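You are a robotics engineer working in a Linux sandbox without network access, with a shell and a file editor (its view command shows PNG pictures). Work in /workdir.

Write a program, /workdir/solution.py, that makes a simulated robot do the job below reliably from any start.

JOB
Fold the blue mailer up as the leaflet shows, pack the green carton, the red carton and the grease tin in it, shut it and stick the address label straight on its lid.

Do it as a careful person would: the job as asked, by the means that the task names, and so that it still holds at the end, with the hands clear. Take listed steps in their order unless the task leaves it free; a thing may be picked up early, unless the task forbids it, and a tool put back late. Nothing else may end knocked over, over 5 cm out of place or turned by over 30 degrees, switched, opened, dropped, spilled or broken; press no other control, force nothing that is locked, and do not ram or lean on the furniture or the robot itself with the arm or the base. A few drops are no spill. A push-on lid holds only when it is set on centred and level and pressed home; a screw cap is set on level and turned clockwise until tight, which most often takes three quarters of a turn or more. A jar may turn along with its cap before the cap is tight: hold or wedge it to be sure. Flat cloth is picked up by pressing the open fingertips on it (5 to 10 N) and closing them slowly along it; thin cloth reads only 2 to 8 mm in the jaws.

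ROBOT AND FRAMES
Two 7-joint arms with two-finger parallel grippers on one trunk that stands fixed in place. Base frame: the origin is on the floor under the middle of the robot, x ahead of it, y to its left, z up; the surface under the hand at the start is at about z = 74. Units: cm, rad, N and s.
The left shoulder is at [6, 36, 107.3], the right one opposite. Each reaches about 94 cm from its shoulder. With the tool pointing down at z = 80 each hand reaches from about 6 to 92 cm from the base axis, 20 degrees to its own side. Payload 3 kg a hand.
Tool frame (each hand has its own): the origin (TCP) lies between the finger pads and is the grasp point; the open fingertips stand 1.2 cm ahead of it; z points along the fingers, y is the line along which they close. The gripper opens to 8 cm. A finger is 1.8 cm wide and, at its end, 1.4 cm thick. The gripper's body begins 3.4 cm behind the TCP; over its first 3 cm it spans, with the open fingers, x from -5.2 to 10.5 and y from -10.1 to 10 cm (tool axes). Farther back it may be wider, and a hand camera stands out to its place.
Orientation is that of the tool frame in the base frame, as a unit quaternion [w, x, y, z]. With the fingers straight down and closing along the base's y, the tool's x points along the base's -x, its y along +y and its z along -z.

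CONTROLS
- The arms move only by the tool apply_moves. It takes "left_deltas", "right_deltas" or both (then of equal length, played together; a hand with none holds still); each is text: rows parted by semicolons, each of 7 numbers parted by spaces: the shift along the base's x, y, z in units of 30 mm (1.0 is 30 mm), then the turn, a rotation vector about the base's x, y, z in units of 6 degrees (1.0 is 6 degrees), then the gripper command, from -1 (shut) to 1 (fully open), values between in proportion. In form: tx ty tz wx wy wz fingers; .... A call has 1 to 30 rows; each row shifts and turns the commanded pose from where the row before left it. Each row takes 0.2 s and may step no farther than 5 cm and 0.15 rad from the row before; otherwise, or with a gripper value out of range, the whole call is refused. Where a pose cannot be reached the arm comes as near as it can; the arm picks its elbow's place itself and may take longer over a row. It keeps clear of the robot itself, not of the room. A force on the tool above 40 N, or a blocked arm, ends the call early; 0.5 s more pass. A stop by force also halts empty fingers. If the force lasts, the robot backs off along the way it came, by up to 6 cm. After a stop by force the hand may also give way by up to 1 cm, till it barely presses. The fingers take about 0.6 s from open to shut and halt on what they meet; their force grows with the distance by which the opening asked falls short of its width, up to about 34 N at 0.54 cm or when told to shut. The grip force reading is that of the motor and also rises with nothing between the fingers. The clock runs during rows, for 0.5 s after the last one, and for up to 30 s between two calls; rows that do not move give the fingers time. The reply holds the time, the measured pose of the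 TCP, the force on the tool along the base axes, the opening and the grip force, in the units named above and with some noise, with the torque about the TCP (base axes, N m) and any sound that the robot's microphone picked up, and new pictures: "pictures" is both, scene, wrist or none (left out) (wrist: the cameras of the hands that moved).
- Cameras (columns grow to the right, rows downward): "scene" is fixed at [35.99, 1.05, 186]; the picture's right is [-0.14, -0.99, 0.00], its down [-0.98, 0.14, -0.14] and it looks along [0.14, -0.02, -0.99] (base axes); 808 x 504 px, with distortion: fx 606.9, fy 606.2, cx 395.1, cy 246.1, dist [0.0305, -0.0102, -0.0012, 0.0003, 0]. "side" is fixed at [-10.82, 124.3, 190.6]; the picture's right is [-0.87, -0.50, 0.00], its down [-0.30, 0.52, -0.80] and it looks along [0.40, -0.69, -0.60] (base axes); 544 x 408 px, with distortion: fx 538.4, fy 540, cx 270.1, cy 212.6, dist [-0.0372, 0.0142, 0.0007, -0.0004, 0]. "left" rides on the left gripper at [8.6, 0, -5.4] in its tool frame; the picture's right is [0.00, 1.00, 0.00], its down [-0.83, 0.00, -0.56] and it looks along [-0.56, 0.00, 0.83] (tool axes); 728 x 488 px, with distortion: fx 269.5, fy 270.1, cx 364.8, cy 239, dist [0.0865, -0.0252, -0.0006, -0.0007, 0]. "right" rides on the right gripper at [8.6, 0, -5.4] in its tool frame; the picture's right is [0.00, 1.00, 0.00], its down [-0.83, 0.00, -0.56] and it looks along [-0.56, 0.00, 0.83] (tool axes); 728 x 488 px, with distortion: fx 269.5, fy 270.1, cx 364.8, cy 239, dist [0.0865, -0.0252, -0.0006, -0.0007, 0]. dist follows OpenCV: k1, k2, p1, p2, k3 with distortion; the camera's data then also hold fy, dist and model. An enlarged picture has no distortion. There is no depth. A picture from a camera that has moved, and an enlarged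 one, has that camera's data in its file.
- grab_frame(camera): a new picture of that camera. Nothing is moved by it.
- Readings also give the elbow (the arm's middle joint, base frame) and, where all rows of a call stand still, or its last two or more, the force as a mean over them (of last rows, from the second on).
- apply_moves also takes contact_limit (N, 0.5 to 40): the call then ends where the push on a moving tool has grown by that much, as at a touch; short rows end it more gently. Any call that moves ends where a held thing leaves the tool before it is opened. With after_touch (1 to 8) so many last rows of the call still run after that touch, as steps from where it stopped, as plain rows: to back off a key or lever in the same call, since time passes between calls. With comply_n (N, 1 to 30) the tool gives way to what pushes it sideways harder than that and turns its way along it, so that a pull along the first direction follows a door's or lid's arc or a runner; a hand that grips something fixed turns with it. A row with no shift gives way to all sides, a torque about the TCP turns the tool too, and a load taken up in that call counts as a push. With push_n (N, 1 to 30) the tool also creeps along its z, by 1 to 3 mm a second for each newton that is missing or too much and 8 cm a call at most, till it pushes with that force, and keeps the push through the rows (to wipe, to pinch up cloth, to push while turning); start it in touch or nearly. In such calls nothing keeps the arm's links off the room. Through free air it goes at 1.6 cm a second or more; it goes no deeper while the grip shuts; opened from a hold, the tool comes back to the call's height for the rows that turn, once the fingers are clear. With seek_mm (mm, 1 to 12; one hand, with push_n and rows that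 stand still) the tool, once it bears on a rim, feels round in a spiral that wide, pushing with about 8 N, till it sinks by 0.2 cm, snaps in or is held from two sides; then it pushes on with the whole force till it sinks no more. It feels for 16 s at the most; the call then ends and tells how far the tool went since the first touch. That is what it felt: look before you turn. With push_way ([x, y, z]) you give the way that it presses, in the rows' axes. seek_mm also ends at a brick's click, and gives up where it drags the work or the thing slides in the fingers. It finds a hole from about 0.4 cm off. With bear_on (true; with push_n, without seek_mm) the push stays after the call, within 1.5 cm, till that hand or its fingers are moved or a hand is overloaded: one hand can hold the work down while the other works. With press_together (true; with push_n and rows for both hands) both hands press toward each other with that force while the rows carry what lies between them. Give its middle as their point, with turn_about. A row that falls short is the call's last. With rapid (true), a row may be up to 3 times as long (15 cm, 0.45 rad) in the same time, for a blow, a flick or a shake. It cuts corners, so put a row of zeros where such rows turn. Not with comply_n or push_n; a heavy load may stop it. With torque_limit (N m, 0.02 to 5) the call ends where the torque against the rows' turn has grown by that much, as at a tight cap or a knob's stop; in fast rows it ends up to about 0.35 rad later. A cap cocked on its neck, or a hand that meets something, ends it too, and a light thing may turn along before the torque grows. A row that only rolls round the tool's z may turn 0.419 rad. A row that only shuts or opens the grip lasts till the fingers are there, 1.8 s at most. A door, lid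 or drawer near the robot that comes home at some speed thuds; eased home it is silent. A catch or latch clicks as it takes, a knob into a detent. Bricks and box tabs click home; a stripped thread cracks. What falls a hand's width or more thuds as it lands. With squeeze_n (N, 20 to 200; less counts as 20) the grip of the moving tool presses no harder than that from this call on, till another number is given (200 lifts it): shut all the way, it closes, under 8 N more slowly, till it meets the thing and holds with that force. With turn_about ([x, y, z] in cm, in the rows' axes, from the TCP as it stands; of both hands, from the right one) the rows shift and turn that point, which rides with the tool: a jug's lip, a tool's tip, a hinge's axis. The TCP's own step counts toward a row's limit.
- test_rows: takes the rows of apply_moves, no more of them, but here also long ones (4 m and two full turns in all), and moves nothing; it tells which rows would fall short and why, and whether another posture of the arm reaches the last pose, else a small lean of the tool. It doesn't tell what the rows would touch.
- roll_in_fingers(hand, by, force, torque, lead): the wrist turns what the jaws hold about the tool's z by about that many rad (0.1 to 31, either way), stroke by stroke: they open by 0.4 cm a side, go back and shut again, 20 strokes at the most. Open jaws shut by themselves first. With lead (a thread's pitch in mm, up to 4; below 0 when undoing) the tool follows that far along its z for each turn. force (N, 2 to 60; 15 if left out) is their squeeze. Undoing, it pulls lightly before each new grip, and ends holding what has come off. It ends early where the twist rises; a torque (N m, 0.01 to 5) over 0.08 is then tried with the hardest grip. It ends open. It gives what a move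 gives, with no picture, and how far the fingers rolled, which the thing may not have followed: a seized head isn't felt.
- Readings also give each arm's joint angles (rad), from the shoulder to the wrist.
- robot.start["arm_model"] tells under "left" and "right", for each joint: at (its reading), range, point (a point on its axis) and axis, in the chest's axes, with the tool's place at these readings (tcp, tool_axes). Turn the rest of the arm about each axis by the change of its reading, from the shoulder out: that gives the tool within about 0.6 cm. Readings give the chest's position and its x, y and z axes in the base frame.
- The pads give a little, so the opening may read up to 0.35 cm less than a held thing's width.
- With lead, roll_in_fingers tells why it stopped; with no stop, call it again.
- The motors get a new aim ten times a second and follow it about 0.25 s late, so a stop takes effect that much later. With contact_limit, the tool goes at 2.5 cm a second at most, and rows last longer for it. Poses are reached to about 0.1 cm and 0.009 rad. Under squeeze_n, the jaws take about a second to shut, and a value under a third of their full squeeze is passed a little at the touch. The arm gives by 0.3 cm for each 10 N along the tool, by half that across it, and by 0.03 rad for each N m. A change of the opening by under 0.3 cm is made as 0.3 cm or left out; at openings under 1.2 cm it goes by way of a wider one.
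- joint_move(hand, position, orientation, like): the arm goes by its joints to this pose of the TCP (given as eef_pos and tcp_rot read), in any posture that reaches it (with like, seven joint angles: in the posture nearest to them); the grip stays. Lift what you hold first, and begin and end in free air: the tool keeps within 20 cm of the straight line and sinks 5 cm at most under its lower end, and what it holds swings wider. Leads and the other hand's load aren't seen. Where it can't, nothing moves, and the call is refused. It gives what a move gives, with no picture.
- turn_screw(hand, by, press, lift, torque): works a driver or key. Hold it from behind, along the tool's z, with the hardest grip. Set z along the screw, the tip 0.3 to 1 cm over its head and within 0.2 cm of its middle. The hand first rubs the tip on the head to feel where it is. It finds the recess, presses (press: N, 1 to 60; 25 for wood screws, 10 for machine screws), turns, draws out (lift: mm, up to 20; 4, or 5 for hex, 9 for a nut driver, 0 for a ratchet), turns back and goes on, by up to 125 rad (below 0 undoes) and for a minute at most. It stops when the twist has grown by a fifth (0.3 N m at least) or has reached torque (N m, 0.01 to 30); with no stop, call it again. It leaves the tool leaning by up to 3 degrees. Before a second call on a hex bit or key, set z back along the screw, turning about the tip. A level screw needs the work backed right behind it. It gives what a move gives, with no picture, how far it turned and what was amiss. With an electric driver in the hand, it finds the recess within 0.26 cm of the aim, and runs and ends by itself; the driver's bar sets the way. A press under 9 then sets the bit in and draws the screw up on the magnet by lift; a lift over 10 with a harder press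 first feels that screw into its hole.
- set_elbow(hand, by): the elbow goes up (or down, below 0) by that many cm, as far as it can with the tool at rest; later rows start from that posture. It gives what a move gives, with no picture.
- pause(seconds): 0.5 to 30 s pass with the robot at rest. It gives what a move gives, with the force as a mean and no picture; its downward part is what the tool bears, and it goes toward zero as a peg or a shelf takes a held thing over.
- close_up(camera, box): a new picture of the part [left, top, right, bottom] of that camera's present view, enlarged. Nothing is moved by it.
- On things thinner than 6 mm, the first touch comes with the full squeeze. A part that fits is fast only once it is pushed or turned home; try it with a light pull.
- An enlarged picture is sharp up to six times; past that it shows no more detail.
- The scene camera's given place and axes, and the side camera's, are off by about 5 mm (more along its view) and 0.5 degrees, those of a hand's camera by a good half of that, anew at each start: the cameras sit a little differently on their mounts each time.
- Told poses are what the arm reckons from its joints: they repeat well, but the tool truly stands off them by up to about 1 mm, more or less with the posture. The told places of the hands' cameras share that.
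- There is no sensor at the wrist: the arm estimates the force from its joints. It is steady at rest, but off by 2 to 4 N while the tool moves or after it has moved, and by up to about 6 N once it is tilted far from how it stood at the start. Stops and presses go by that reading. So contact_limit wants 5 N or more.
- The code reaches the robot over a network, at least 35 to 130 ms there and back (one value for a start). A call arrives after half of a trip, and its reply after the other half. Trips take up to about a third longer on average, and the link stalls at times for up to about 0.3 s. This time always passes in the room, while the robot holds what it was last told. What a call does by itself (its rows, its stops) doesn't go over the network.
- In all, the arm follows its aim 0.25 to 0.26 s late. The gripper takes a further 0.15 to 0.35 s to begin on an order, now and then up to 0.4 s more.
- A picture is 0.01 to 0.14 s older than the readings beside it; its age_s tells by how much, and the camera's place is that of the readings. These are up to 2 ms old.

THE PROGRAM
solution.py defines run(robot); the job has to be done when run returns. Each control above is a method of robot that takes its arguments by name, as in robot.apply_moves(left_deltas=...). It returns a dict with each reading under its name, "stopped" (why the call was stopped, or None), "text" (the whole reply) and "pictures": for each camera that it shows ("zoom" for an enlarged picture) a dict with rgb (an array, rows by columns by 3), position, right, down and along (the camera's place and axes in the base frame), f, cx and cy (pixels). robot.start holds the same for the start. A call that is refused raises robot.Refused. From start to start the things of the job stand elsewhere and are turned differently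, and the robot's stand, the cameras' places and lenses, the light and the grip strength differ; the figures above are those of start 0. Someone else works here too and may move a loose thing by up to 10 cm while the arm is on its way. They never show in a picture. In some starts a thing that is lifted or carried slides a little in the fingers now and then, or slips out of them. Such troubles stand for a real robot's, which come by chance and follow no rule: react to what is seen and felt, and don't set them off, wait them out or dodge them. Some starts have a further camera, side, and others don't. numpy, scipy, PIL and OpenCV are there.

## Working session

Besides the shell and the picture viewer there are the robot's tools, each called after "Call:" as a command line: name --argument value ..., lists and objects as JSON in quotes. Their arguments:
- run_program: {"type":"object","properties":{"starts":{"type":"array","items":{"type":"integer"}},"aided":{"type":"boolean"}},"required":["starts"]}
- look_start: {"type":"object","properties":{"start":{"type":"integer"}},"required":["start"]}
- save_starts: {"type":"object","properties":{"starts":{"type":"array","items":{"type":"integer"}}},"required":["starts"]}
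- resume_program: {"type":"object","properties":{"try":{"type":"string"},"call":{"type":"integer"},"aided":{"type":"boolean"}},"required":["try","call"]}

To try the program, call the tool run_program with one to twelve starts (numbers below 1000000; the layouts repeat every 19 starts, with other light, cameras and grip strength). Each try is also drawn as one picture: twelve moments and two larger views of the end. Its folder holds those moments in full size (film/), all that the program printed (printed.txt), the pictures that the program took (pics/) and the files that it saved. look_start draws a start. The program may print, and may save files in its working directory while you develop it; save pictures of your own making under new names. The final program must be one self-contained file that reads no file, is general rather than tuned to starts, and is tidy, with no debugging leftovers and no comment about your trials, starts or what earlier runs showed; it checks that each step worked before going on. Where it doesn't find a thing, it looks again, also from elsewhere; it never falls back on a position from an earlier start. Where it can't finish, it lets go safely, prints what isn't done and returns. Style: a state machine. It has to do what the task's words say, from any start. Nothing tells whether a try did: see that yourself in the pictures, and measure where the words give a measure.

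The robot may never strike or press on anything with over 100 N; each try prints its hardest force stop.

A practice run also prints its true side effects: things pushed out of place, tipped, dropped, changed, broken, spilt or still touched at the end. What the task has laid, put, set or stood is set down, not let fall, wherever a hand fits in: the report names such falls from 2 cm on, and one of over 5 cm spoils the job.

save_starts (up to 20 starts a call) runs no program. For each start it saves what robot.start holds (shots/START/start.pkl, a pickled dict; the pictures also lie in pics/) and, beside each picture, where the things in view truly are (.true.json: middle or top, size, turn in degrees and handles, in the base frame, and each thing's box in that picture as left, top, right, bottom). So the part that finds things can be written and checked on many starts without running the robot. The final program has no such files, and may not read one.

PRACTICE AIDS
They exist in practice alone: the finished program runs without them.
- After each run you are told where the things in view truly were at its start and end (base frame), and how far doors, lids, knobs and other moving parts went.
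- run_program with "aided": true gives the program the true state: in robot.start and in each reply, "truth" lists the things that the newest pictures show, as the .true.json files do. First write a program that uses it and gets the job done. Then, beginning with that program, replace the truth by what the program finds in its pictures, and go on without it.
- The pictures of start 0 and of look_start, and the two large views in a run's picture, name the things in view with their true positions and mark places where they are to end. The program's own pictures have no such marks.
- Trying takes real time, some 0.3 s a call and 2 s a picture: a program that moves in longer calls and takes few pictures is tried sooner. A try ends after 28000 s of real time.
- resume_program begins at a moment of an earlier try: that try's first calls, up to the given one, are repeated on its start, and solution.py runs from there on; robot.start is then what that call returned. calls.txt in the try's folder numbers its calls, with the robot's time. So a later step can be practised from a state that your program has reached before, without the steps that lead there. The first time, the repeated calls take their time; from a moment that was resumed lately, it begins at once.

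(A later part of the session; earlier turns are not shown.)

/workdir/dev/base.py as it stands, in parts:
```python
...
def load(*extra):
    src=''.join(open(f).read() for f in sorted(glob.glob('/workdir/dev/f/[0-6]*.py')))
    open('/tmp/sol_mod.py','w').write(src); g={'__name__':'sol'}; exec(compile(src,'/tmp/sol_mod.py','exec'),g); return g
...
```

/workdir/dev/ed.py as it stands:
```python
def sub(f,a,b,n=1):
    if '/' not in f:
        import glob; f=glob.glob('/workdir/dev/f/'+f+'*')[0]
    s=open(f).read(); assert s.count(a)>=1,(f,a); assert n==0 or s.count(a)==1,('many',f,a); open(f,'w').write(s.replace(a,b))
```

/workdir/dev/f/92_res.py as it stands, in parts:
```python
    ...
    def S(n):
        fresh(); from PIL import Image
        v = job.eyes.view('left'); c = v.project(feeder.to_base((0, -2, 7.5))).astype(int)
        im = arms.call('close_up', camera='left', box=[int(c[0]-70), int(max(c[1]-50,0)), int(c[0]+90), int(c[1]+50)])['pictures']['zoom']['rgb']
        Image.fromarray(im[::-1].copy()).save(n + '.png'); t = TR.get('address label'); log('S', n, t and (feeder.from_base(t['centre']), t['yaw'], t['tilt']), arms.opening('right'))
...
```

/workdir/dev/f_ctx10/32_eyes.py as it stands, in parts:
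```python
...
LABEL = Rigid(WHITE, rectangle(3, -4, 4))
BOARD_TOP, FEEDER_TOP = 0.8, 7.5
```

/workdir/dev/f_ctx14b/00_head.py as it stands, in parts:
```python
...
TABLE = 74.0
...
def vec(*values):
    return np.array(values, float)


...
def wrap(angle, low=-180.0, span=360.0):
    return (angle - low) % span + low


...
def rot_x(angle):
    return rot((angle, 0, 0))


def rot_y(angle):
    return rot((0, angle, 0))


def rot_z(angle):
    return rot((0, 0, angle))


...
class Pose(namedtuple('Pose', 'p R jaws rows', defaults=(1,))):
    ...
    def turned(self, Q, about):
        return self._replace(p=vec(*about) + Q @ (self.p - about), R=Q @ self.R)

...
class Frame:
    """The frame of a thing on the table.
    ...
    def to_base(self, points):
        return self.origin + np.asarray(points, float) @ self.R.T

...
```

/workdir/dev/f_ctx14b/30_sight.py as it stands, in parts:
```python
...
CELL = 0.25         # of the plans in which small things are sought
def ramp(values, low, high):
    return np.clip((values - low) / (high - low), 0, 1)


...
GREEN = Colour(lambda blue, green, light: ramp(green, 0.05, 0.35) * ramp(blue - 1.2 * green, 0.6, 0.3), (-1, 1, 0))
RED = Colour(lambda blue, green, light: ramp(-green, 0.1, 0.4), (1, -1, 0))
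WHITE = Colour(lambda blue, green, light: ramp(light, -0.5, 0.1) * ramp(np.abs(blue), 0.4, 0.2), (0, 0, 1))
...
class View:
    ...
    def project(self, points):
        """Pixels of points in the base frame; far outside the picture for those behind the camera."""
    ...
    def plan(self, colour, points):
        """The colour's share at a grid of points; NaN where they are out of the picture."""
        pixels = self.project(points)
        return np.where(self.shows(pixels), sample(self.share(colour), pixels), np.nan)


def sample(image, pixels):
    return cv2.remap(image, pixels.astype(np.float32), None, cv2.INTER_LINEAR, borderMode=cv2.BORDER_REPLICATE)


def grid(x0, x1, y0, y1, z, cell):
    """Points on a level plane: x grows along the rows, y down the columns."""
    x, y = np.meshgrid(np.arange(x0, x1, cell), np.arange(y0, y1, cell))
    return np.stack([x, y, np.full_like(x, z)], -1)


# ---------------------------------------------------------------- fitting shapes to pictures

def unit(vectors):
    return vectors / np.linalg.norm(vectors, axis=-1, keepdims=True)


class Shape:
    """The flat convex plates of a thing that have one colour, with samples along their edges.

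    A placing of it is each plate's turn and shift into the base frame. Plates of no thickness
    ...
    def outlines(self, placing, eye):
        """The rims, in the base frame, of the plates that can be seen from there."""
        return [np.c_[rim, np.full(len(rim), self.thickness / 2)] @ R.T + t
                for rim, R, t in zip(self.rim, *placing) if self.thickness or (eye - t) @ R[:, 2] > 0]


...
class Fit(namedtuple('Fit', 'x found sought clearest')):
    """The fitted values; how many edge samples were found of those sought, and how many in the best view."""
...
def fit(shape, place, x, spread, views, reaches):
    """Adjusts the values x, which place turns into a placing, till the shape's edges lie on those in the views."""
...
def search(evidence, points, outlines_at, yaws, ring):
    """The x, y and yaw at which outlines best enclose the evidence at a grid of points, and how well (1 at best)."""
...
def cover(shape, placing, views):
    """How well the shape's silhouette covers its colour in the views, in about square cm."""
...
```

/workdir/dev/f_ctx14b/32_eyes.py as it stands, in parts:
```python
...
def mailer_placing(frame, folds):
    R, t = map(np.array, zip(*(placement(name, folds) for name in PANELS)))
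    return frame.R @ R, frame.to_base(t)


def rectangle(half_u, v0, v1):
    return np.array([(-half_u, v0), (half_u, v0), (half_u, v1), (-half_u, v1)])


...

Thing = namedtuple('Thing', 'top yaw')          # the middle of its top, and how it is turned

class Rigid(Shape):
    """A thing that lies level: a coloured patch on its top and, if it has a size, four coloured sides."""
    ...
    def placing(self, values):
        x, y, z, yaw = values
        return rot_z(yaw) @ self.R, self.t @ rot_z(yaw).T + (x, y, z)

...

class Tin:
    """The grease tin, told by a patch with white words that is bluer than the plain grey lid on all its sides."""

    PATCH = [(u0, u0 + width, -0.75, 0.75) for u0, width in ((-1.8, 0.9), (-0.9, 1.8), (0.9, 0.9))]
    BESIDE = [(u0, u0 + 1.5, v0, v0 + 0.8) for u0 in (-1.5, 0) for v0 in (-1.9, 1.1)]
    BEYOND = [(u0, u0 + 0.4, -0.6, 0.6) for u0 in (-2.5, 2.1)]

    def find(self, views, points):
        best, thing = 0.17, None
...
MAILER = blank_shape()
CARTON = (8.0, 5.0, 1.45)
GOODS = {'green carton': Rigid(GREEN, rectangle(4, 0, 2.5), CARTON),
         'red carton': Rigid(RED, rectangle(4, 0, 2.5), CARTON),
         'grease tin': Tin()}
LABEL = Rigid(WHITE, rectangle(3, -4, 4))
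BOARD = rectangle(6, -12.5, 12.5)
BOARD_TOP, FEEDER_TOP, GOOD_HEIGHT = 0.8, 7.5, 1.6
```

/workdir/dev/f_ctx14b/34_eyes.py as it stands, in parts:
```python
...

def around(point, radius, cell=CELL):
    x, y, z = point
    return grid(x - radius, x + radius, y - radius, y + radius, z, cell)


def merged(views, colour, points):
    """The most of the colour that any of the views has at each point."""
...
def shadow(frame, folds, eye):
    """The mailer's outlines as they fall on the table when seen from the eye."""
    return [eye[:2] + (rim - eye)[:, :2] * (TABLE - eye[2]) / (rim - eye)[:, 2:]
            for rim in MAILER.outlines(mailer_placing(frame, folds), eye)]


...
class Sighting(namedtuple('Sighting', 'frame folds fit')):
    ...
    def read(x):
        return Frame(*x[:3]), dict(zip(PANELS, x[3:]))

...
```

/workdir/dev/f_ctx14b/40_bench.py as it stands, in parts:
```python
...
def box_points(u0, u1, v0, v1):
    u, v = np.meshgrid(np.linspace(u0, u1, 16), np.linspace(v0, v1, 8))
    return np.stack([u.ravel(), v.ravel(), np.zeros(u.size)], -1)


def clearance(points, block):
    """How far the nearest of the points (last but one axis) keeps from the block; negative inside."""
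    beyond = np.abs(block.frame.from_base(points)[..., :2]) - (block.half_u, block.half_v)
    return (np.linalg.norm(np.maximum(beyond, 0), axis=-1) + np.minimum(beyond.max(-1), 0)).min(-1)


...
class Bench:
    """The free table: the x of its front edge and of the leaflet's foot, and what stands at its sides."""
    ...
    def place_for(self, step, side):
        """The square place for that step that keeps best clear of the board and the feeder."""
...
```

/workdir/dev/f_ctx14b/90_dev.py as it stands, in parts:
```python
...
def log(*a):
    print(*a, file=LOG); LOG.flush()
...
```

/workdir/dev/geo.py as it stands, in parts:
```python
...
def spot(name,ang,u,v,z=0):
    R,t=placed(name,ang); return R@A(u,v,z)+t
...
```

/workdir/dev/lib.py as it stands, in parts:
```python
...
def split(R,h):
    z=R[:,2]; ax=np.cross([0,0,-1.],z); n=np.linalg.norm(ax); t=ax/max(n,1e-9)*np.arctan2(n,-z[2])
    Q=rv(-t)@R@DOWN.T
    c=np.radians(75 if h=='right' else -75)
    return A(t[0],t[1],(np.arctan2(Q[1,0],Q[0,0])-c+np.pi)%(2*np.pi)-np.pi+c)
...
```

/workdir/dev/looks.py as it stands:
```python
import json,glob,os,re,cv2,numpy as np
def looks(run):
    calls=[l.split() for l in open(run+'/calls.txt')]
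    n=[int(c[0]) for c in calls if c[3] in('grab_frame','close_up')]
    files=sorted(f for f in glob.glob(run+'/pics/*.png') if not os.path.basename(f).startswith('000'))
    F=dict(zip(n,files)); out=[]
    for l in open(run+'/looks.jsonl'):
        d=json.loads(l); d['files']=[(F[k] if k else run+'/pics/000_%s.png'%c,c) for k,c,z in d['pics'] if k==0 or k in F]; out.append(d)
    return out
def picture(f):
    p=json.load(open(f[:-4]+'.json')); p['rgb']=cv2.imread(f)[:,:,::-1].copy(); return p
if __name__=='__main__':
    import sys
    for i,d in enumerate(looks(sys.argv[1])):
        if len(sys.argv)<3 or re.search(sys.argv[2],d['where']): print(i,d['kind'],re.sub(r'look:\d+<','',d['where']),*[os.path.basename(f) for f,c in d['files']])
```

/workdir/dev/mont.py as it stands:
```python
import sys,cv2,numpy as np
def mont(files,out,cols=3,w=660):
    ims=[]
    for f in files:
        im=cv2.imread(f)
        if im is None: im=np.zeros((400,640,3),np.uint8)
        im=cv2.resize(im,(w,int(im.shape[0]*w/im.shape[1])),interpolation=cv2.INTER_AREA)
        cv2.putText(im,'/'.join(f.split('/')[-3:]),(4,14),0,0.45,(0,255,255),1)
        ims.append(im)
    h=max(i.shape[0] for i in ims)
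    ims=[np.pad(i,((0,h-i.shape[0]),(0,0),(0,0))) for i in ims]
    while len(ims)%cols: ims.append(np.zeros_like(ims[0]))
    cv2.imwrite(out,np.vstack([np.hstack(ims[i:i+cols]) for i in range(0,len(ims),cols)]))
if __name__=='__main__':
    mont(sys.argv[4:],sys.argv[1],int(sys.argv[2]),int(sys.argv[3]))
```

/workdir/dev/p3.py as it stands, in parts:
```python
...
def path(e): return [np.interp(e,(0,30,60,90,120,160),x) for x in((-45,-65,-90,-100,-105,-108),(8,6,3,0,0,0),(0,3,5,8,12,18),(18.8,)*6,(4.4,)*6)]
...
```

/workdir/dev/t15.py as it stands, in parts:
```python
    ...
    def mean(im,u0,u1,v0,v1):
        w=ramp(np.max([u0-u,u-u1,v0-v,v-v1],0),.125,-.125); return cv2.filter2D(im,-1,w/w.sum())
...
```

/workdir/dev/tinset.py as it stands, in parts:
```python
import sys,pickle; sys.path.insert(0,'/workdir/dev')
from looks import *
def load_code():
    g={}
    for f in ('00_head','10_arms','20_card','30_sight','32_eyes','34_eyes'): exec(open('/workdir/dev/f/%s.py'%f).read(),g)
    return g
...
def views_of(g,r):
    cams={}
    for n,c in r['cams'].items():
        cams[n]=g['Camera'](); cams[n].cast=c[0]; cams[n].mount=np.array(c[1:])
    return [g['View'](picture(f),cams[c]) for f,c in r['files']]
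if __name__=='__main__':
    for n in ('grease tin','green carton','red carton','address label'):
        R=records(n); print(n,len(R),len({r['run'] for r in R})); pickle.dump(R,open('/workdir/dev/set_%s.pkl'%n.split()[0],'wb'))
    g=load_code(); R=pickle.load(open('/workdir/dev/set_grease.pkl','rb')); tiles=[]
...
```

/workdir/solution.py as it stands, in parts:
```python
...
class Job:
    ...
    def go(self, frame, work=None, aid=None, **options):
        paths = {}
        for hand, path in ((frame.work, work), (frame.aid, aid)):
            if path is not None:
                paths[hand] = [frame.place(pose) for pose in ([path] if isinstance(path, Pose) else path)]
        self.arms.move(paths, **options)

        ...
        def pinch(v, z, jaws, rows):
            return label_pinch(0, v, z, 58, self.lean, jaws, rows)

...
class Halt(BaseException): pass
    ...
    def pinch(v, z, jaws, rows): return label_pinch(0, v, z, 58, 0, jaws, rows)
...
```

View /workdir/v/m1.png

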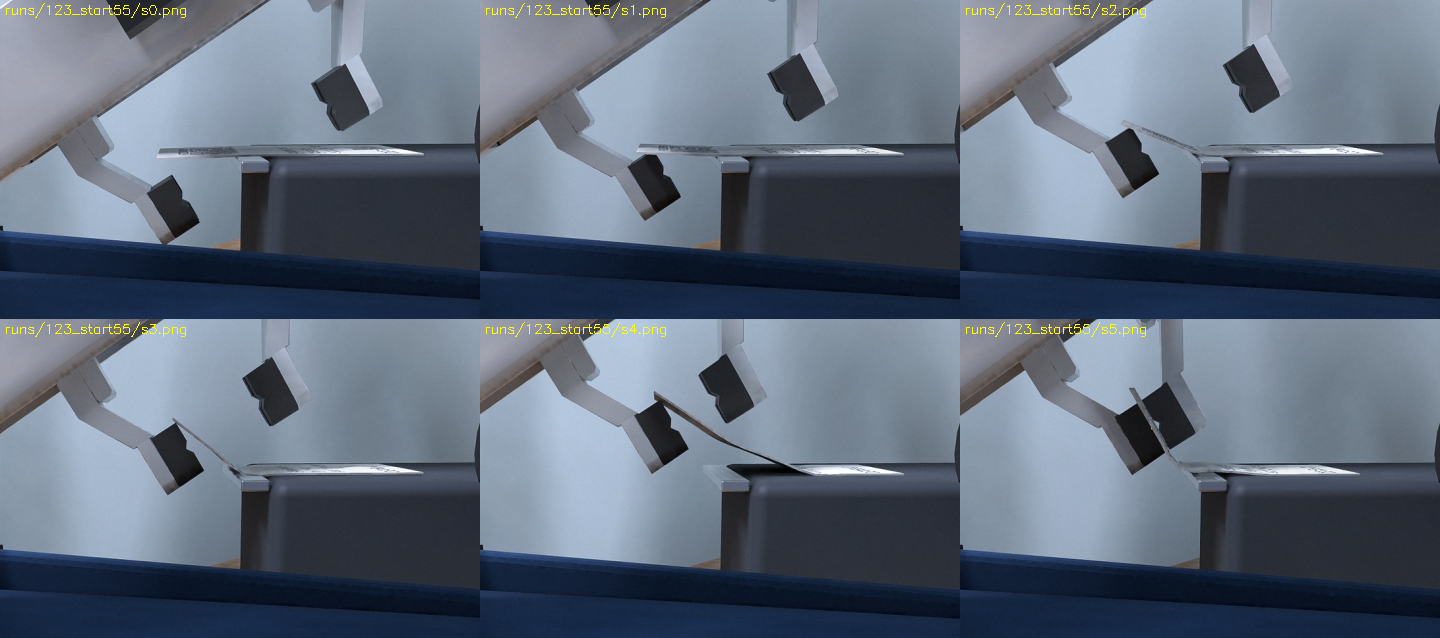

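```bash
cd /workdir; python3 - <<'EOF'
import sys; sys.path.insert(0,'dev')
from ed import sub
sub('60','''        self.go(feeder, [pinch(-4.8, 8, 4.5, 2), pinch(-4.5, 5.8, 4.5, 2), pinch(-3.1, 5.8, 4.5, 4),
                         pinch(-2.85, 6.6, 3.6, 4), pinch(-2.55, 7.6, 2.6, 4), pinch(-2.15, 8.1, 1.5, 4),
                         pinch(-2.15, 8.1, 0, 5)])
''','''        under = [pinch(-4.8, 8, 5.2, 2), pinch(-4.5, 5.3, 5.2, 2), pinch(-2.55, 5.3, 5.2, 4), pinch(-2.55, 6.5, 5.2, 4)]
        lift = [pinch(-2.55 + 0.4 * t ** 2, 6.5 + 1.6 * t, 5.2 - 3.7 * t, 2) for t in np.arange(1, 7) / 6]
        self.go(feeder, under + lift + [pinch(-2.15, 8.1, 0, 5)])
''')
EOF
grep -v '^STATE\|^CAL' runs/120_start43/log.txt | grep -B16 -A30 'TROUBLE' | cut -c1-175 | grep -v straighten; grep -n 'side_rolled(32\|def side_wall\|def lock_side\|def get_under_side\|def prop_back' runs/120_start43/solution.py
```

```text
#137 t=330 fold_ears:1502 | r e0.15 F1,-1,0 o7.98 el16,-15 
#138 t=336 fold_ears:1505 | r e0.12 F2,-1,1 o7.97 el20,-12 
#139 t=341 pause 
#140 t=344 fold_ears:1509 | r e0.08 F2,1,1 o7.98 el16,-19 
      LOOK fold_ears:1510<side_wall:1473 [57.01, 17.59, -89.9] d=0.15 s=0.70 ERR=0.08 RB=83 RF=78 | 
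#144 t=347 get_under_side:1522 | l e0.03 F4,2,-6 o0.29 el21,34 | r e0.09 F3,0,-3 o0.00 el18,-27 
#145 t=350 get_under_side:1523 | r e0.09 F1,-1,-2 o0.00 el24,-20 
#146 t=353 get_under_side:1524 | l e0.10 F2,3,1 o0.29 el24,34 | r e0.16 F0,-4,1 o0.00 el24,-20 
#147 t=358 side_wall:1475 | r e0.13 F1,-2,0 o6.99 el20,-14 
#148 t=361 side_wall:1484 | r e0.11 F1,1,2 o7.05 el23,-16 
#149 t=366 lock_side:1534 | r e0.12 F2,0,1 o5.37 el27,-17 
#150 t=369 lock_side:1536 | r e0.13 F1,4,1 o2.27 el27,-17 
#151 t=370 lock_side:1537 | r e0.20 F2,5,1 o1.92 el27,-17 
#152 t=372 lock_side:1539 | r e0.31 F2,6,2 o1.39 el27,-18 
#153 t=373 lock_side:1539 | r e0.24 F0,6,3 o1.13 el27,-19 
#154 t=374 lock_side:1539 | r e0.15 F1,4,1 o1.00 el27,-18 stopped in row 3 (right hand): the force on the tool passed its limit at 40 N (the readings are
TROUBLE stopped in row 3 (right hand): the force on the tool passed its limit at 40 N (the readings are from after the stop); the commanded pose is now the measured one
== recover call 154
#155 t=376 withdraw:1827 | l e3.78 F4,-1,1 o0.29 el24,34 stopped in row 3 (left hand): the force on the tool changed by as much as was asked; the comman
#156 t=377 withdraw:1837 | l e0.03 F3,2,0 o2.29 el24,34 | r e0.03 F1,0,0 o2.99 el27,-18 
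#157 t=378 withdraw:1837 | l e0.09 F3,-1,-1 o2.29 el20,34 | r e0.09 F1,-1,0 o2.99 el25,-20 
#158 t=381 withdraw:1837 | l e0.04 F1,0,-2 o2.29 el10,36 | r e0.09 F0,1,0 o2.99 el18,-29 
#159 t=384 withdraw:1840 | l e0.01 F0,4,-3 o2.29 el12,36 | r e0.06 F1,1,0 o2.99 el12,-37 
#160 t=385 stand_back:1284 | l e0.08 F2,1,-3 o2.29 el12,37 | r e0.02 F2,1,-1 o2.99 el12,-37 
      LOOK stand_back:1286<recover:1816 [56.91, 17.26, -90.41] d=0.43 s=0.82 ERR=0.14 Ro=86 Rt=83 Ri=87 RF=90 RB=89 F=90 B=89 lid=-1(1) | 
== side_wall call 163
#164 t=389 approach:1292 | l e0.04 F2,4,-1 o3.99 el16,34 
      LOOK approach:1293<take_front_wall:1311<side_wall:1466 [56.95, 17.29, -90.22] d=0.08 s=0.77 ERR=0.08 | 
#168 t=393 take_front_wall:1312 | l e0.08 F5,1,-3 o0.29 el24,34 
#169 t=394 carry:1337 | l e0.06 F2,2,-3 o0.29 el23,34 
#170 t=395 carry:1340 | l e0.06 F1,0,-2 o0.29 el23,34 
#171 t=398 carry:1343 | l e0.08 F2,2,2 o0.29 el24,34 
#172 t=399 carry:1348 | l e0.08 F2,3,2 o0.29 el24,34 
      LOOK side_wall:1468 [57.08, 17.48, -89.39] d=0.16 s=0.70 ERR=0.12 | 
#176 t=406 side_wall:1484 | r e0.10 F0,1,-1 o5.56 el26,-19 
#177 t=407 side_wall:1484 | r e0.11 F0,1,-1 o5.56 el26,-19 
#178 t=411 lock_side:1534 | r e0.08 F1,0,0 o5.37 el27,-17 
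#179 t=415 lock_side:1536 | r e0.09 F0,3,1 o2.20 el27,-17  heard: click, click
#180 t=416 lock_side:1537 | r e0.09 F1,-1,0 o0.94 el27,-17 
#181 t=417 lock_side:1539 | r e0.12 F0,3,1 o0.95 el27,-18 
#182 t=421 lock_side:1542 | r e0.18 F1,4,4 o1.33 el31,-20 
#183 t=424 lock_side:1545 | r e0.06 F2,2,2 o3.19 el31,-20 
#184 t=427 lock_side:1546 | r e0.10 F0,-1,0 o4.49 el19,-32 
#185 t=428 leave_front_wall:1318 | l e0.05 F3,2,-1 o3.48 el24,34 
#186 t=431 leave_front_wall:1320 | l e0.06 F2,0,-1 o3.99 el7,35 
#187 t=435 stand_back:1284 | l e0.06 F4,1,-4 o3.99 el12,36 | r e0.06 F0,0,-2 o4.49 el12,-36 
      LOOK stand_back:1286<side_wall:1490 [57.01, 17.53, -89.62] d=0.12 s=0.81 ERR=0.08 Ro=86 Rt=86 Ri=87 RF=90 RB=90 F=90 B=91 lid=-1(1) | 
1456:    def side_wall(self):
1475:            self.go(frame, side_rolled(32, 14))
1514:    def get_under_side(self, frame, grip):
1527:    def prop_back_wall(self, frame):
1532:    def lock_side(self, frame):
```

```bash
cd /workdir; python3 dev/mont.py v/m1.png 2 728 runs/120_start46/pics/245_left.png runs/120_start46/pics/241_scene.png
```

```text
(no output)
```

View /workdir/v/m1.png

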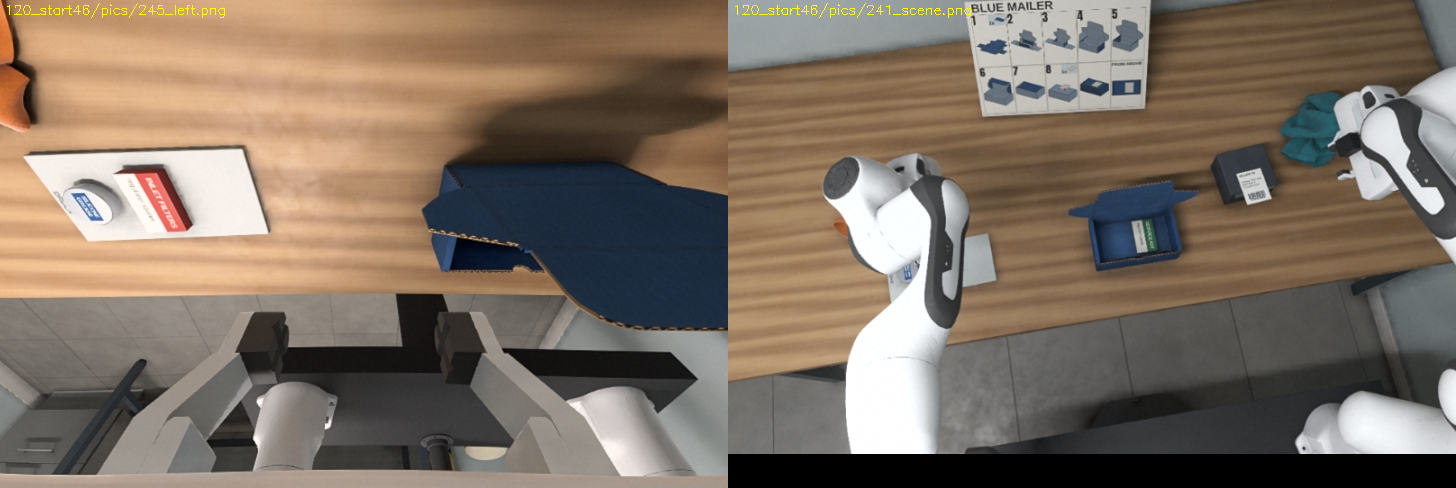

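```bash
cd /workdir; cat > dev/t19.py <<'EOF'
import sys; sys.path.insert(0,'/workdir/dev')
from tinset import *
g=load_code(); globals().update(g)
run='runs/120_start46'; cal=[l for l in open(run+'/log.txt') if l.startswith('CAL')][0][4:]; i=cal.index('} [')+1; cams=json.loads(cal[:i]); B=json.loads(cal[i:])
d=looks(run)[27]; V=views_of(g,dict(cams=cams,files=d['files'])); S=GOODS['red carton']
points=grid(B[0]-4,B[1],-62,66,76.4,CELL); middle=S.patch.mean(0)
for v in V:
    e=ramp(np.nan_to_num(v.plan(S.colour,points)),.55,.85); e=cv2.morphologyEx(e,cv2.MORPH_CLOSE,np.ones((3,3),np.uint8))
    (x,y,yaw),sc=search(e,points,lambda yaw:[turned(S.patch-middle,yaw)],range(-180,0,10),.8); print(x,y,yaw,sc)
    if sc>.3:
        for way in (yaw,yaw+180):
            f=fit(S,S.placing,(*(vec(x,y)-turned(middle,way)),76.4,way),(1,1,.7,8),V,(1,.6,.35,.2,.15)); print('   ',f,cover(S,S.placing(f.x),V),.55*len(S.rim[0]))
EOF
python3 dev/t19.py
```

```text
35.9999999999999 -62.0 -10 0.0
35.9999999999999 -62.0 -10 0.0
57.7499999999999 42.5 -180 0.46876845
    Fit(x=array([  58.26428663,   44.13930864,   76.79206565, -176.79017299]), found=np.int64(56), sought=289, clearest=np.int64(40)) -33.571526376081465 46.2
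    Fit(x=array([58.40465563, 42.33737669, 76.60387315,  1.48419927]), found=np.int64(76), sought=419, clearest=np.int64(40)) -37.89226891903819 46.2
58.7499999999999 43.0 -180 0.41297674
    Fit(x=array([  58.35401953,   43.97665765,   77.00504748, -176.70586934]), found=np.int64(62), sought=288, clearest=np.int64(40)) -32.93247852929127 46.2
    Fit(x=array([58.48953354, 42.47878974, 76.58100677,  3.17090773]), found=np.int64(62), sought=419, clearest=np.int64(38)) -37.60086157590726 46.2
35.9999999999999 -62.0 -10 0.0
```

```bash
cd /workdir; cat >> dev/t19.py <<'EOF'
P=around((58.3,46.2,76.4),9,.05); v=V[3]
a=sample(v.rgb,v.project(P)).astype('uint8'); b=np.nan_to_num(v.plan(S.colour,P)); b=np.dstack([b*255]*3).astype('uint8')
print(cams, v.rgb[195,165], v.rgb[185,140], v.rgb[175,152])
cv2.imwrite('v/m1.png',np.hstack([a[::-1,:,::-1],b[::-1]]))
EOF
python3 dev/t19.py | tail -1
```

```text
{'scene': [-0.04243974685668944, 0.173, -0.045, 0.434, 0.147, -0.396, 0.566], 'left': [-0.08389453887939452, 0.047, 0.347, 0.205, 0.003, -0.015, 0.053], 'right': [-0.057287025451660145, 0.21, 0.105, -0.046, 0.122, 0.315, -0.237]} [243. 118. 110.] [255. 204. 195.] [242. 109. 100.]
```

View /workdir/v/m1.png

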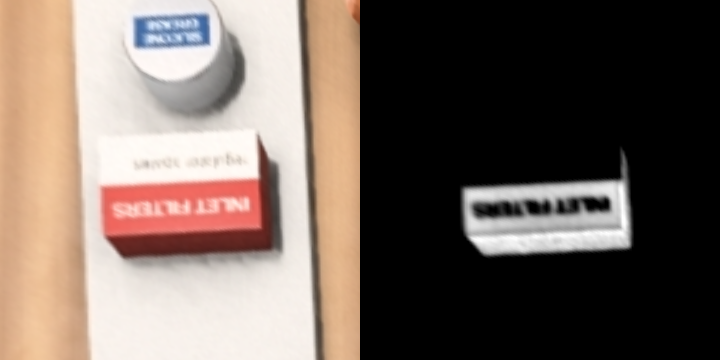

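```bash
cd /workdir; grep -v '^STATE\|^CAL' runs/104_start34/log.txt | grep -B5 -A40 'TROUBLE the red' | grep -v 'withdraw\|survey\|straighten\|stand_back:[0-9]* |' | cut -c1-150 | head -36; python3 - <<'EOF'
import sys; sys.path.insert(0,'/workdir/dev')
from tinset import *
g=load_code(); exec(open('/workdir/dev/f/40_bench.py').read(),g); globals().update(g)
seen={}
for run in sorted(glob.glob('runs/1*')):
    try: L=open(run+'/log.txt').read()
    except: continue
    m=re.search(r'^layout (\d+)',L,re.M)
    if m: cal=re.search(r'^CAL (.*)',L,re.M).group(1); seen[int(m.group(1))]=json.loads(cal[cal.index('} [')+1:])
pickle.dump(seen,open('dev/benches.pkl','wb'))
for k,B in sorted(seen.items()):
    b=Bench(B[0],B[1],Frame(*B[2]),Thing(vec(*B[3]),B[4])); P=b.place_for('packing',1)
    def free(x):
        for y in np.arange(P.y,-30,-.5):
            if clearance(Frame(x,y,-90).to_base(box_points(-10,10,-6,6)),b.feeder)<1: return y-P.y
    gap=clearance(P.to_base(box_points(-10,10,-6,6)),b.board)
    print(k,'edge %.0f rear %.0f'%(B[0],B[1]),'box',P.x.round(1),P.y,'board',B[2],'gap %.1f'%gap,'room',free(P.x),free(P.x+6))
EOF
```

```text
#193 t=419 pick:1542 | l e0.11 F0,1,1 o6.23 el27,31 
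#194 t=421 pick:1544 | l e0.12 F0,1,1 o4.83 el27,31 
#195 t=423 pick:1546 | l e0.13 F0,2,-2 o4.83 el20,33 
== place call 195
REFUSED the red carton has slipped out of the left hand
TROUBLE the red carton has slipped out of the left hand
== recover call 196
      LOOK stand_back:1247<recover:1775 [57.89, -0.56, -90.0] d=0.02 s=0.80 ERR=0.10 lid=0 | 
== place call 204
== pick call 204
      FIND red carton 3 None ([50.8, 14.6, 74.8], 180.0, 0)
#208 t=436 pick:1532 | l e0.02 F2,1,1 o6.26 el12,38 | r e0.09 F0,-1,0 o4.49 el12,-36 
#212 t=440 pick:1532 | l e0.05 F0,1,3 o6.26 el20,27 | r e0.11 F0,-1,1 o4.49 el23,-36 
#215 t=443 pick:1532 | l e0.06 F2,0,2 o6.26 el12,38 | r e0.12 F-1,0,1 o4.49 el12,-36 
      FIND red carton 5 (array([50.78, 14.64, 75.74]), np.float64(-180.3)) ([50.8, 14.6, 74.8], 180.0, 0)
#216 t=447 hover_over:1565 | l e0.05 F2,1,0 o6.26 el15,29 
      FIND red carton 2 (array([50.98, 14.58, 75.35]), np.float64(-180.1)) ([50.8, 14.6, 74.8], 180.0, 0)
#219 t=448 hover_over:1565 | l e0.05 F0,1,1 o6.26 el20,25 
      FIND red carton 2 (array([50.94, 14.57, 75.45]), np.float64(-180.4)) ([50.8, 14.6, 74.8], 180.0, 0)
#222 t=450 pick:1541 | l e0.05 F-2,1,2 o6.26 el22,23 
#223 t=452 pick:1542 | l e0.07 F0,0,1 o6.26 el23,22 
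#224 t=454 pick:1544 | l e0.06 F0,0,0 o4.83 el23,22 
#225 t=456 pick:1546 | l e0.03 F1,0,-1 o4.83 el18,26 
== place call 225
#226 t=458 approach:1253 | l e0.08 F-2,1,0 o4.83 el22,20 
      LOOK approach:1254<place:1579 [57.98, -0.53, -90.26] d=0.14 s=0.57 ERR=0.14 | 
#230 t=460 place:1580 | l e0.10 F1,1,0 o4.83 el23,19 
#231 t=463 place:1582 | l e0.04 F-2,1,0 o4.83 el25,18 
#232 t=465 place:1583 | l e0.03 F-2,1,1 o5.63 el25,18 
#233 t=468 place:1584 | l e0.05 F3,0,2 o5.63 el13,33 
      LOOK stand_back:1247<place:1586 [57.89, -0.57, -89.96] d=0.15 s=0.80 ERR=0.11 lid=0 | 
== pick call 237
      FIND red carton 3 (array([58.51,  2.28, 75.84]), np.float64(-180.1)) ([58.6, 2.4, 75.1], 180.0, 0)
== pick call 240
      FIND grease tin 3 (array([56.43, 41.99, 76.45]), np.float64(-182.1)) ([56.4, 42.1, 75.6], 177.0, 0)
#244 t=476 hover_over:1565 | l e0.07 F0,1,1 o6.23 el19,32 
0 edge 30 rear 80 box 57.0 0.0 board [55.0, 37.0, 80.0] gap 19.2 room -19.0 -19.0
1 edge 25 rear 76 box 56.0 0.0 board [41.0, 29.5, 92.0] gap 13.8 room -26.5 None
2 edge 40 rear 92 box 57.0 -2.0 board [59.5, 27.0, 88.0] gap 12.9 room -25.0 -24.0
3 edge 25 rear 79 box 57.0 0.0 board [42.5, 40.0, 100.0] gap 25.0 room -15.0 -16.0
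4 edge 30 rear 84 box 57.0 0.0 board [57.0, 31.5, 96.0] gap 14.8 room -23.0 -23.5
5 edge 30 rear 81 box 57.0 0.0 board [59.5, 41.5, 80.0] gap 24.4 room -14.0 -14.5
6 edge 45 rear 98 box 57.0 0.0 board [75.5, 46.5, 88.0] gap 30.9 room -9.5 -7.0
7 edge 35 rear 86 box 57.0 0.0 board [66.5, 43.0, 80.0] gap 27.1 room -10.0 -11.0
8 edge 40 rear 92 box 57.0 0.0 board [58.0, 46.5, 4.0] gap 23.6 room -13.0 -12.5
9 edge 30 rear 82 box 57.0 0.0 board [47.0, 35.0, 96.0] gap 19.3 room -15.0 -16.0
10 edge 40 rear 90 box 57.0 0.0 board [57.0, 30.5, 92.0] gap 14.3 room -20.5 -21.0
11 edge 24 rear 78 box 57.0 0.0 board [40.5, 35.0, 88.0] gap 18.6 room -17.0 -19.5
12 edge 40 rear 92 box 57.0 -3.0 board [57.5, 26.5, 96.0] gap 12.7 room -23.5 -23.5
13 edge 40 rear 95 box 57.0 -0.5 board [62.5, 28.0, 88.0] gap 12.5 room -25.5 -25.5
14 edge 35 rear 89 box 57.0 0.0 board [49.5, 43.5, 148.0] gap 20.0 room -12.0 -12.0
15 edge 40 rear 90 box 57.0 0.0 board [56.0, 35.0, 0.0] gap 12.5 room -19.5 -19.5
16 edge 35 rear 90 box 57.0 0.0 board [58.5, 37.0, 68.0] gap 17.4 room -18.0 -18.0
17 edge 35 rear 90 box 57.0 0.0 board [53.0, 42.0, 84.0] gap 24.8 room -9.5 -12.5
18 edge 40 rear 93 box 57.0 -1.5 board [57.0, 27.5, 88.0] gap 12.8 room -25.0 -25.0
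```

```bash
cd /workdir; python3 dev/tinset.py; python3 - <<'EOF'
import sys,re; sys.path.insert(0,'dev')
from ed import sub
f='/workdir/dev/f/32_eyes.py'; s=open(f).read()
a=s.index("Thing = namedtuple"); b=s.index("class Tin:")
s=s[:a]+'''def stains(view, colour, points):
    """Where among the points the view has the colour, with the gaps that print leaves in it closed."""
    evidence = ramp(np.nan_to_num(view.plan(colour, points)), 0.5, 0.8)
    return cv2.morphologyEx(evidence, cv2.MORPH_CLOSE, np.ones((3, 3), np.uint8))


GOOD_HEIGHT = 1.6
Thing = namedtuple('Thing', 'top yaw height', defaults=(GOOD_HEIGHT,))      # top: the middle of its top
REACHES = (1, 0.6, 0.35, 0.2, 0.15)


class Plain(Shape):
    """A thing that is told by its level top of one colour."""

    def __init__(self, colour, outline):
        super().__init__(colour, [outline], spacing=0.25)

    def find(self, views, points):
        """The thing, if the views show it clearly among the points, which lie at about the height of its top."""
        fits = []
        for view in views:
            (x, y, yaw), score = search(stains(view, self.colour, points), points,
                                        lambda yaw: [turned(self.rim[0], yaw)], range(-180, 0, 10), 0.8)
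            if score > 0.3:
                fits.append(fit(self, lambda x: (rot_z(x[3])[None], x[None, :3]), (x, y, points[0, 0, 2], yaw),
                                (1, 1, 0.7, 8), views, REACHES))
        best = max(filter(self.is_clear, fits), key=Fit.merit, default=None)
        return best and Thing(best.x[:3], best.x[3])

    def is_clear(self, result):
        return result.clearest > 0.55 * len(self.rim[0])


class Carton(Shape):
    """A carton that is coloured but for half of its printed face. It may rest on any of its faces."""

    HALF = vec(4, 2.5, 0.73)
    FACES = [rot_x(angle) for angle in (0, 90, 180, 270)] + [rot_z(90) @ rot_y(angle) for angle in (90, 270)]

    def __init__(self, colour):
        halves = np.abs(self.FACES) @ self.HALF
        self.R = np.transpose(self.FACES, (0, 2, 1))
        self.t, self.heights = self.R[..., 2] * halves[:, 2:], 2 * halves[:, 2]
        super().__init__(colour, [rectangle(u, -v * (face > 0), v) for face, (u, v, _) in enumerate(halves)],
                         spacing=0.25)

    def placing(self, values, face):
        """With that face up, and its middle at the x, y and z of the values."""
        R = rot_z(values[3]) @ self.FACES[face]
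        return R @ self.R, (self.t - self.t[face]) @ R.T + values[:3]

    def find(self, views, points):
        """The carton, if the views show it clearly among the points, which lie about as high as a flat one's top."""
        def merit(guess):
            return sum(max(cover(self, self.placing(*guess), [view]), 0) for view in views)

        guesses = [self.guess(view, spot, face) for view in views for spot in self.spots(view, points)
                   for face in range(6)]
        clear = []
        for values, face in sorted(guesses, key=merit)[-5:]:
            result = fit(self, lambda x: self.placing(x, face), values, (1, 1, 0.7, 8), views, REACHES)
            if result.clearest > 45:
                clear.append((result.x, face))
        if clear:
            values, face = max(clear, key=merit)
            return Thing(values[:3], values[3], self.heights[face])

    def spots(self, view, points):
        """The middles of the two largest stains that may be the carton."""
        _, _, stats, middles = cv2.connectedComponentsWithStats(np.uint8(stains(view, self.colour, points) > 0.5))
        areas = stats[:, cv2.CC_STAT_AREA] * CELL ** 2
        likely = [index for index in np.argsort(-areas) if 4 < areas[index] < 150]
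        return [points[int(row), int(column)] for column, row in middles[likely[:2]]]

    def guess(self, view, spot, face):
        def outlines_at(yaw):
            rims = self.outlines(self.placing(vec(*spot[:2], top, yaw), face), view.position)
            return [cast(rim, view.position, spot[2]) - spot[:2] for rim in rims]

        top, points = spot[2] - GOOD_HEIGHT + self.heights[face], around(spot, 12)
        (x, y, yaw), _ = search(stains(view, self.colour, points), points, outlines_at, range(-180, 180, 12), 0.8)
        return vec(x, y, top, yaw), face


'''+s[b:]
s=s.replace('''CARTON = (8.0, 5.0, 1.45)
GOODS = {'green carton': Rigid(GREEN, rectangle(4, 0, 2.5), CARTON),
         'red carton': Rigid(RED, rectangle(4, 0, 2.5), CARTON),
         'grease tin': Tin()}
LABEL = Rigid(WHITE, rectangle(3, -4, 4))
''','''GOODS = {'green carton': Carton(GREEN), 'red carton': Carton(RED), 'grease tin': Tin()}
LABEL = Plain(WHITE, rectangle(3, -4, 4))
''').replace("BOARD_TOP, FEEDER_TOP, GOOD_HEIGHT = 0.8, 7.5, 1.6","BOARD_TOP, FEEDER_TOP = 0.8, 7.5")
open(f,'w').write(s)
sub('34','''def around(point, radius, cell=CELL):
    x, y, z = point
    return grid(x - radius, x + radius, y - radius, y + radius, z, cell)


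''','')
sub('30','''    return np.stack([x, y, np.full_like(x, z)], -1)
''','''    return np.stack([x, y, np.full_like(x, z)], -1)


def around(point, radius, cell=CELL):
    x, y, z = point
    return grid(x - radius, x + radius, y - radius, y + radius, z, cell)


def cast(points, eye, z):
    """The x and y at which points fall on a level plane when seen from the eye."""
    return eye[:2] + (points - eye)[:, :2] * (z - eye[2]) / (points - eye)[:, 2:]
''')
sub('34','''    return [eye[:2] + (rim - eye)[:, :2] * (TABLE - eye[2]) / (rim - eye)[:, 2:]
            for rim in MAILER.outlines(mailer_placing(frame, folds), eye)]
''','''    return [cast(rim, eye, TABLE) for rim in MAILER.outlines(mailer_placing(frame, folds), eye)]
''')
EOF
cat > dev/t20.py <<'EOF'
import sys,time; sys.path.insert(0,'/workdir/dev')
from tinset import *
g=load_code(); globals().update(g)
name=sys.argv[1]; S=GOODS.get(name,LABEL); R=pickle.load(open('/workdir/dev/set_%s.pkl'%name.split()[0],'rb')); R=[r for r in R if re.search(sys.argv[2],r['run'])] if len(sys.argv)>2 else R
E=[];T=[]
for r in R:
    V=views_of(g,r); t=r['t']; z=r['near'][2]
    P=grid(r['B'][0]-4,r['B'][1],-62,66,z,CELL) if r['whole'] else around(r['near'],16)
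    t0=time.time(); th=S.find(V,P); T.append(time.time()-t0)
    e=th and np.hypot(*(th.top[:2]-t['centre'][:2])); a=th and abs(wrap(th.yaw-t['yaw'],-90,180))
    far=not r['whole'] and np.abs(vec(*t['centre'][:2])-r['near'][:2]).max()>13
    if (not th and not far) or th and (e>.35 or a>2.5 or (th.height>2)!=(t['tilt']>45)): print(r['run'],len(V),os.path.basename(r['files'][0][0]),t['centre'],t['yaw'],t['tilt'],th and (th.top.round(1),round(th.yaw),th.height))
    if th: E.append(e)
print(len(R),len(E),'err',np.percentile(E,[50,90,100]).round(2),'time',np.percentile(T,[50,90,100]).round(2))
EOF
(OMP_NUM_THREADS=1 python3 dev/t20.py 'green carton' > /tmp/g.txt 2>&1 & OMP_NUM_THREADS=1 python3 dev/t20.py 'red carton' > /tmp/r.txt 2>&1; wait); cat /tmp/g.txt /tmp/r.txt
```

```text
grease tin 153 35
green carton 154 37
red carton 147 36
address label 247 51
096_start24 3 234_zoom.png [58.5, -2.9, 75.1] 180.0 0 (array([58.4, -5.5, 75.8]), 0, np.float64(1.46))
096_start28 3 293_zoom.png [58.6, -2.9, 75.1] 1.0 0 (array([58.1, -2.1, 80. ]), -182, np.float64(5.0))
096_start29 3 279_zoom.png [65.3, 30.2, 75.6] -90.0 0 (array([68. , 30.1, 76.4]), 90, np.float64(1.46))
096_start29 3 305_zoom.png [58.3, -2.8, 75.1] 0.0 0 (array([58.3, -0.4, 75.4]), -180, np.float64(1.46))
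104_start29 3 199_zoom.png [65.3, 30.2, 75.6] -90.0 0 (array([68. , 30.1, 76.4]), 90, np.float64(1.46))
104_start29 3 227_zoom.png [58.7, -2.9, 75.1] 0.0 0 (array([58.7, -0.4, 75.3]), -180, np.float64(1.46))
104_start33 3 202_zoom.png [53.8, 49.3, 75.6] -32.0 0 (array([54. , 49.5, 79.7]), -32, np.float64(5.0))
105_start19 3 229_zoom.png [63.1, 35.1, 75.6] -100.0 0 (array([65.5, 34.7, 76.3]), 82, np.float64(1.46))
105_start19 2 233_zoom.png [63.1, 35.1, 75.6] -100.0 0 (array([65.4, 34.3, 76. ]), 80, np.float64(1.46))
105_start22 3 208_zoom.png [50.4, 41.0, 75.6] -81.0 0 (array([52.8, 41.3, 76.4]), 97, np.float64(1.46))
105_start22 2 212_zoom.png [50.4, 41.0, 75.6] -81.0 0 (array([50.4, 40.6, 76.2]), -81, np.float64(1.46))
105_start22 2 215_zoom.png [50.4, 41.0, 75.6] -81.0 0 (array([50.4, 40.6, 76.3]), -82, np.float64(1.46))
105_start35 3 202_zoom.png [65.5, 34.0, 75.6] -110.0 0 (array([68. , 33.1, 76.3]), 69, np.float64(1.46))
105_start35 2 206_zoom.png [65.5, 34.0, 75.6] -110.0 0 (array([68. , 33.4, 76.1]), 69, np.float64(1.46))
105_start35 3 230_zoom.png [57.6, -3.0, 75.1] -180.0 0 (array([57.6, -3.9, 79.9]), 0, np.float64(5.0))
105_start36 3 192_zoom.png [61.0, 40.8, 75.6] -96.0 0 (array([63.5, 40.6, 76.4]), 84, np.float64(1.46))
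105_start37 3 224_zoom.png [57.9, -4.4, 75.1] 0.0 0 (array([58. , -3.6, 80. ]), -182, np.float64(5.0))
110_start19 3 216_zoom.png [63.1, 35.1, 75.6] -100.0 0 (array([65.6, 34.6, 76.3]), 81, np.float64(1.46))
110_start19 2 220_zoom.png [63.1, 35.1, 75.6] -100.0 0 (array([65.5, 34.4, 76.1]), 80, np.float64(1.46))
110_start20 3 230_zoom.png [56.5, -3.0, 75.1] -1.0 0 (array([56. , -2.2, 79.9]), -181, np.float64(5.0))
110_start30 3 233_zoom.png [57.7, -3.0, 75.1] 0.0 0 (array([58. , -0.5, 75.2]), -180, np.float64(1.46))
110_start35 3 202_zoom.png [65.5, 34.0, 75.6] -110.0 0 (array([68. , 33.1, 76.3]), 69, np.float64(1.46))
110_start35 2 206_zoom.png [65.5, 34.0, 75.6] -110.0 0 (array([68. , 33.4, 76.1]), 69, np.float64(1.46))
110_start35 3 232_zoom.png [57.6, -2.8, 75.1] -180.0 0 (array([57.6, -3.8, 80. ]), 1, np.float64(5.0))
120_start41 3 200_zoom.png [50.4, 41.0, 75.6] -81.0 0 (array([50.9, 40.1, 79.9]), -80, np.float64(5.0))
120_start43 3 239_zoom.png [51.8, 42.3, 75.6] 82.0 0 None
120_start43 5 244_scene.png [51.8, 42.3, 75.6] 82.0 0 (array([51.4, 42.8, 76.1]), 82, np.float64(1.4600000000000006))
120_start48 3 211_zoom.png [65.3, 30.2, 75.6] -90.0 0 (array([66.5, 29.5, 79.2]), 90, np.float64(5.0))
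120_start48 3 239_zoom.png [57.6, -2.8, 75.1] 0.0 0 (array([57.6, -0.3, 75.3]), -180, np.float64(1.46))
120_start50 3 193_zoom.png [49.8, 25.7, 75.6] 96.0 0 (array([48.9, 26.6, 79.2]), 96, np.float64(5.0))
120_start52 3 207_zoom.png [53.8, 49.3, 75.6] -32.0 0 (array([54.4, 50.2, 79.8]), -32, np.float64(5.0))
120_start52 5 211_scene.png [53.8, 49.3, 75.6] -32.0 0 (array([56.1, 48.1, 79.7]), -35, np.float64(5.0))
120_start56 3 228_zoom.png [65.1, 27.5, 75.6] -91.0 0 (array([67.5, 27.4, 76.3]), 89, np.float64(1.46))
120_start56 3 255_zoom.png [57.6, -4.5, 75.1] 1.0 0 (array([57.4, -3.7, 80. ]), -182, np.float64(5.0))
154 152 err [0.14 2.46 2.69] time [0.61 0.77 1.49]
096_start20 3 262_zoom.png [56.9, 2.9, 75.1] 0.0 0 (array([56.8,  3.5, 80.8]), -180, np.float64(5.0))
096_start28 3 322_zoom.png [58.6, 2.8, 75.1] 0.0 0 (array([58.7,  5.3, 76.3]), -182, np.float64(1.46))
096_start29 3 334_zoom.png [58.5, 3.0, 75.1] 0.0 0 (array([58.4,  5.4, 76.1]), -180, np.float64(1.46))
096_start31 3 260_zoom.png [58.6, 0.0, 75.1] 180.0 0 (array([58.5, -1.6, 79.8]), 0, np.float64(5.0))
104_start29 3 256_zoom.png [58.7, 2.9, 75.1] 1.0 0 (array([58.6,  5.3, 76.4]), -179, np.float64(1.46))
104_start33 3 232_zoom.png [49.7, 42.7, 75.6] -32.0 0 (array([49.9, 43. , 79.9]), -32, np.float64(5.0))
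105_start19 3 259_zoom.png [55.4, 36.4, 75.6] -100.0 0 (array([57.8, 35.9, 76.3]), 80, np.float64(1.46))
105_start19 3 285_zoom.png [57.5, 2.7, 75.1] 0.0 0 (array([57.3,  5.2, 76. ]), -180, np.float64(1.46))
105_start22 3 237_zoom.png [42.7, 39.8, 75.6] -81.0 0 (array([45.1, 40.2, 76.4]), 98, np.float64(1.46))
105_start25 3 248_zoom.png [57.7, 3.0, 75.1] 1.0 0 (array([57.5,  5.4, 76.4]), -179, np.float64(1.46))
105_start35 3 233_zoom.png [58.2, 36.7, 75.6] -110.0 0 (array([60.6, 35.8, 76.3]), 70, np.float64(1.46))
105_start35 3 259_zoom.png [57.7, 2.8, 75.1] 180.0 0 (array([57.7,  0.2, 76. ]), 0, np.float64(1.46))
105_start36 3 222_zoom.png [53.3, 41.6, 75.6] -96.0 0 (array([55.7, 41.4, 76.4]), 84, np.float64(1.46))
105_start37 3 227_zoom.png [57.3, 27.6, 75.6] -91.0 0 (array([59.8, 27.4, 76.4]), 89, np.float64(1.46))
105_start37 3 255_zoom.png [57.9, 1.3, 75.1] 0.0 0 (array([57.8,  2.1, 79.9]), 0, np.float64(5.0))
110_start19 3 246_zoom.png [55.4, 36.4, 75.6] -100.0 0 (array([57.8, 35.9, 76.3]), 80, np.float64(1.46))
110_start19 2 250_zoom.png [55.4, 36.4, 75.6] -100.0 0 (array([57.8, 35.9, 76.4]), 80, np.float64(1.46))
110_start19 3 272_zoom.png [57.5, 2.9, 75.1] 1.0 0 (array([57.3,  5.3, 76.4]), -179, np.float64(1.46))
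110_start20 3 259_zoom.png [56.6, 2.8, 75.1] -1.0 0 (array([56.5,  3.5, 80.8]), -181, np.float64(5.0))
110_start25 3 265_zoom.png [57.8, 3.0, 75.1] 1.0 0 (array([57.7,  5.3, 76.4]), -179, np.float64(1.46))
110_start30 3 263_zoom.png [57.8, 2.8, 75.1] 0.0 0 (array([57.6,  5.3, 76.4]), -179, np.float64(1.46))
110_start35 3 235_zoom.png [58.2, 36.7, 75.6] -110.0 0 (array([60.6, 35.8, 76.3]), 70, np.float64(1.46))
110_start35 3 262_zoom.png [57.8, 2.7, 75.1] 180.0 0 (array([57.9,  0.2, 75.8]), 0, np.float64(1.46))
120_start41 3 256_zoom.png [57.7, 2.8, 75.1] 0.0 0 (array([57.6,  5.2, 76. ]), -179, np.float64(1.46))
120_start43 3 277_zoom.png [59.5, 41.2, 75.6] 82.0 0 (array([57. , 41.6, 76.4]), -98, np.float64(1.46))
120_start46 3 236_zoom.png [58.3, 46.2, 75.6] -177.0 0 None
120_start46 5 241_scene.png [58.3, 46.2, 75.6] -177.0 0 (array([59.4, 43.3, 78.8]), 3, np.float64(5.0))
120_start48 3 268_zoom.png [57.8, 3.0, 75.1] 0.0 0 (array([57.8,  5.4, 76.1]), -180, np.float64(1.46))
120_start52 3 245_zoom.png [49.6, 42.7, 75.6] -32.0 0 None
120_start56 3 285_zoom.png [57.6, 1.3, 75.1] 0.0 0 (array([57.3,  1.8, 80.8]), -180, np.float64(5.0))
147 144 err [0.11 2.44 3.07] time [0.64 1.   1.65]
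```

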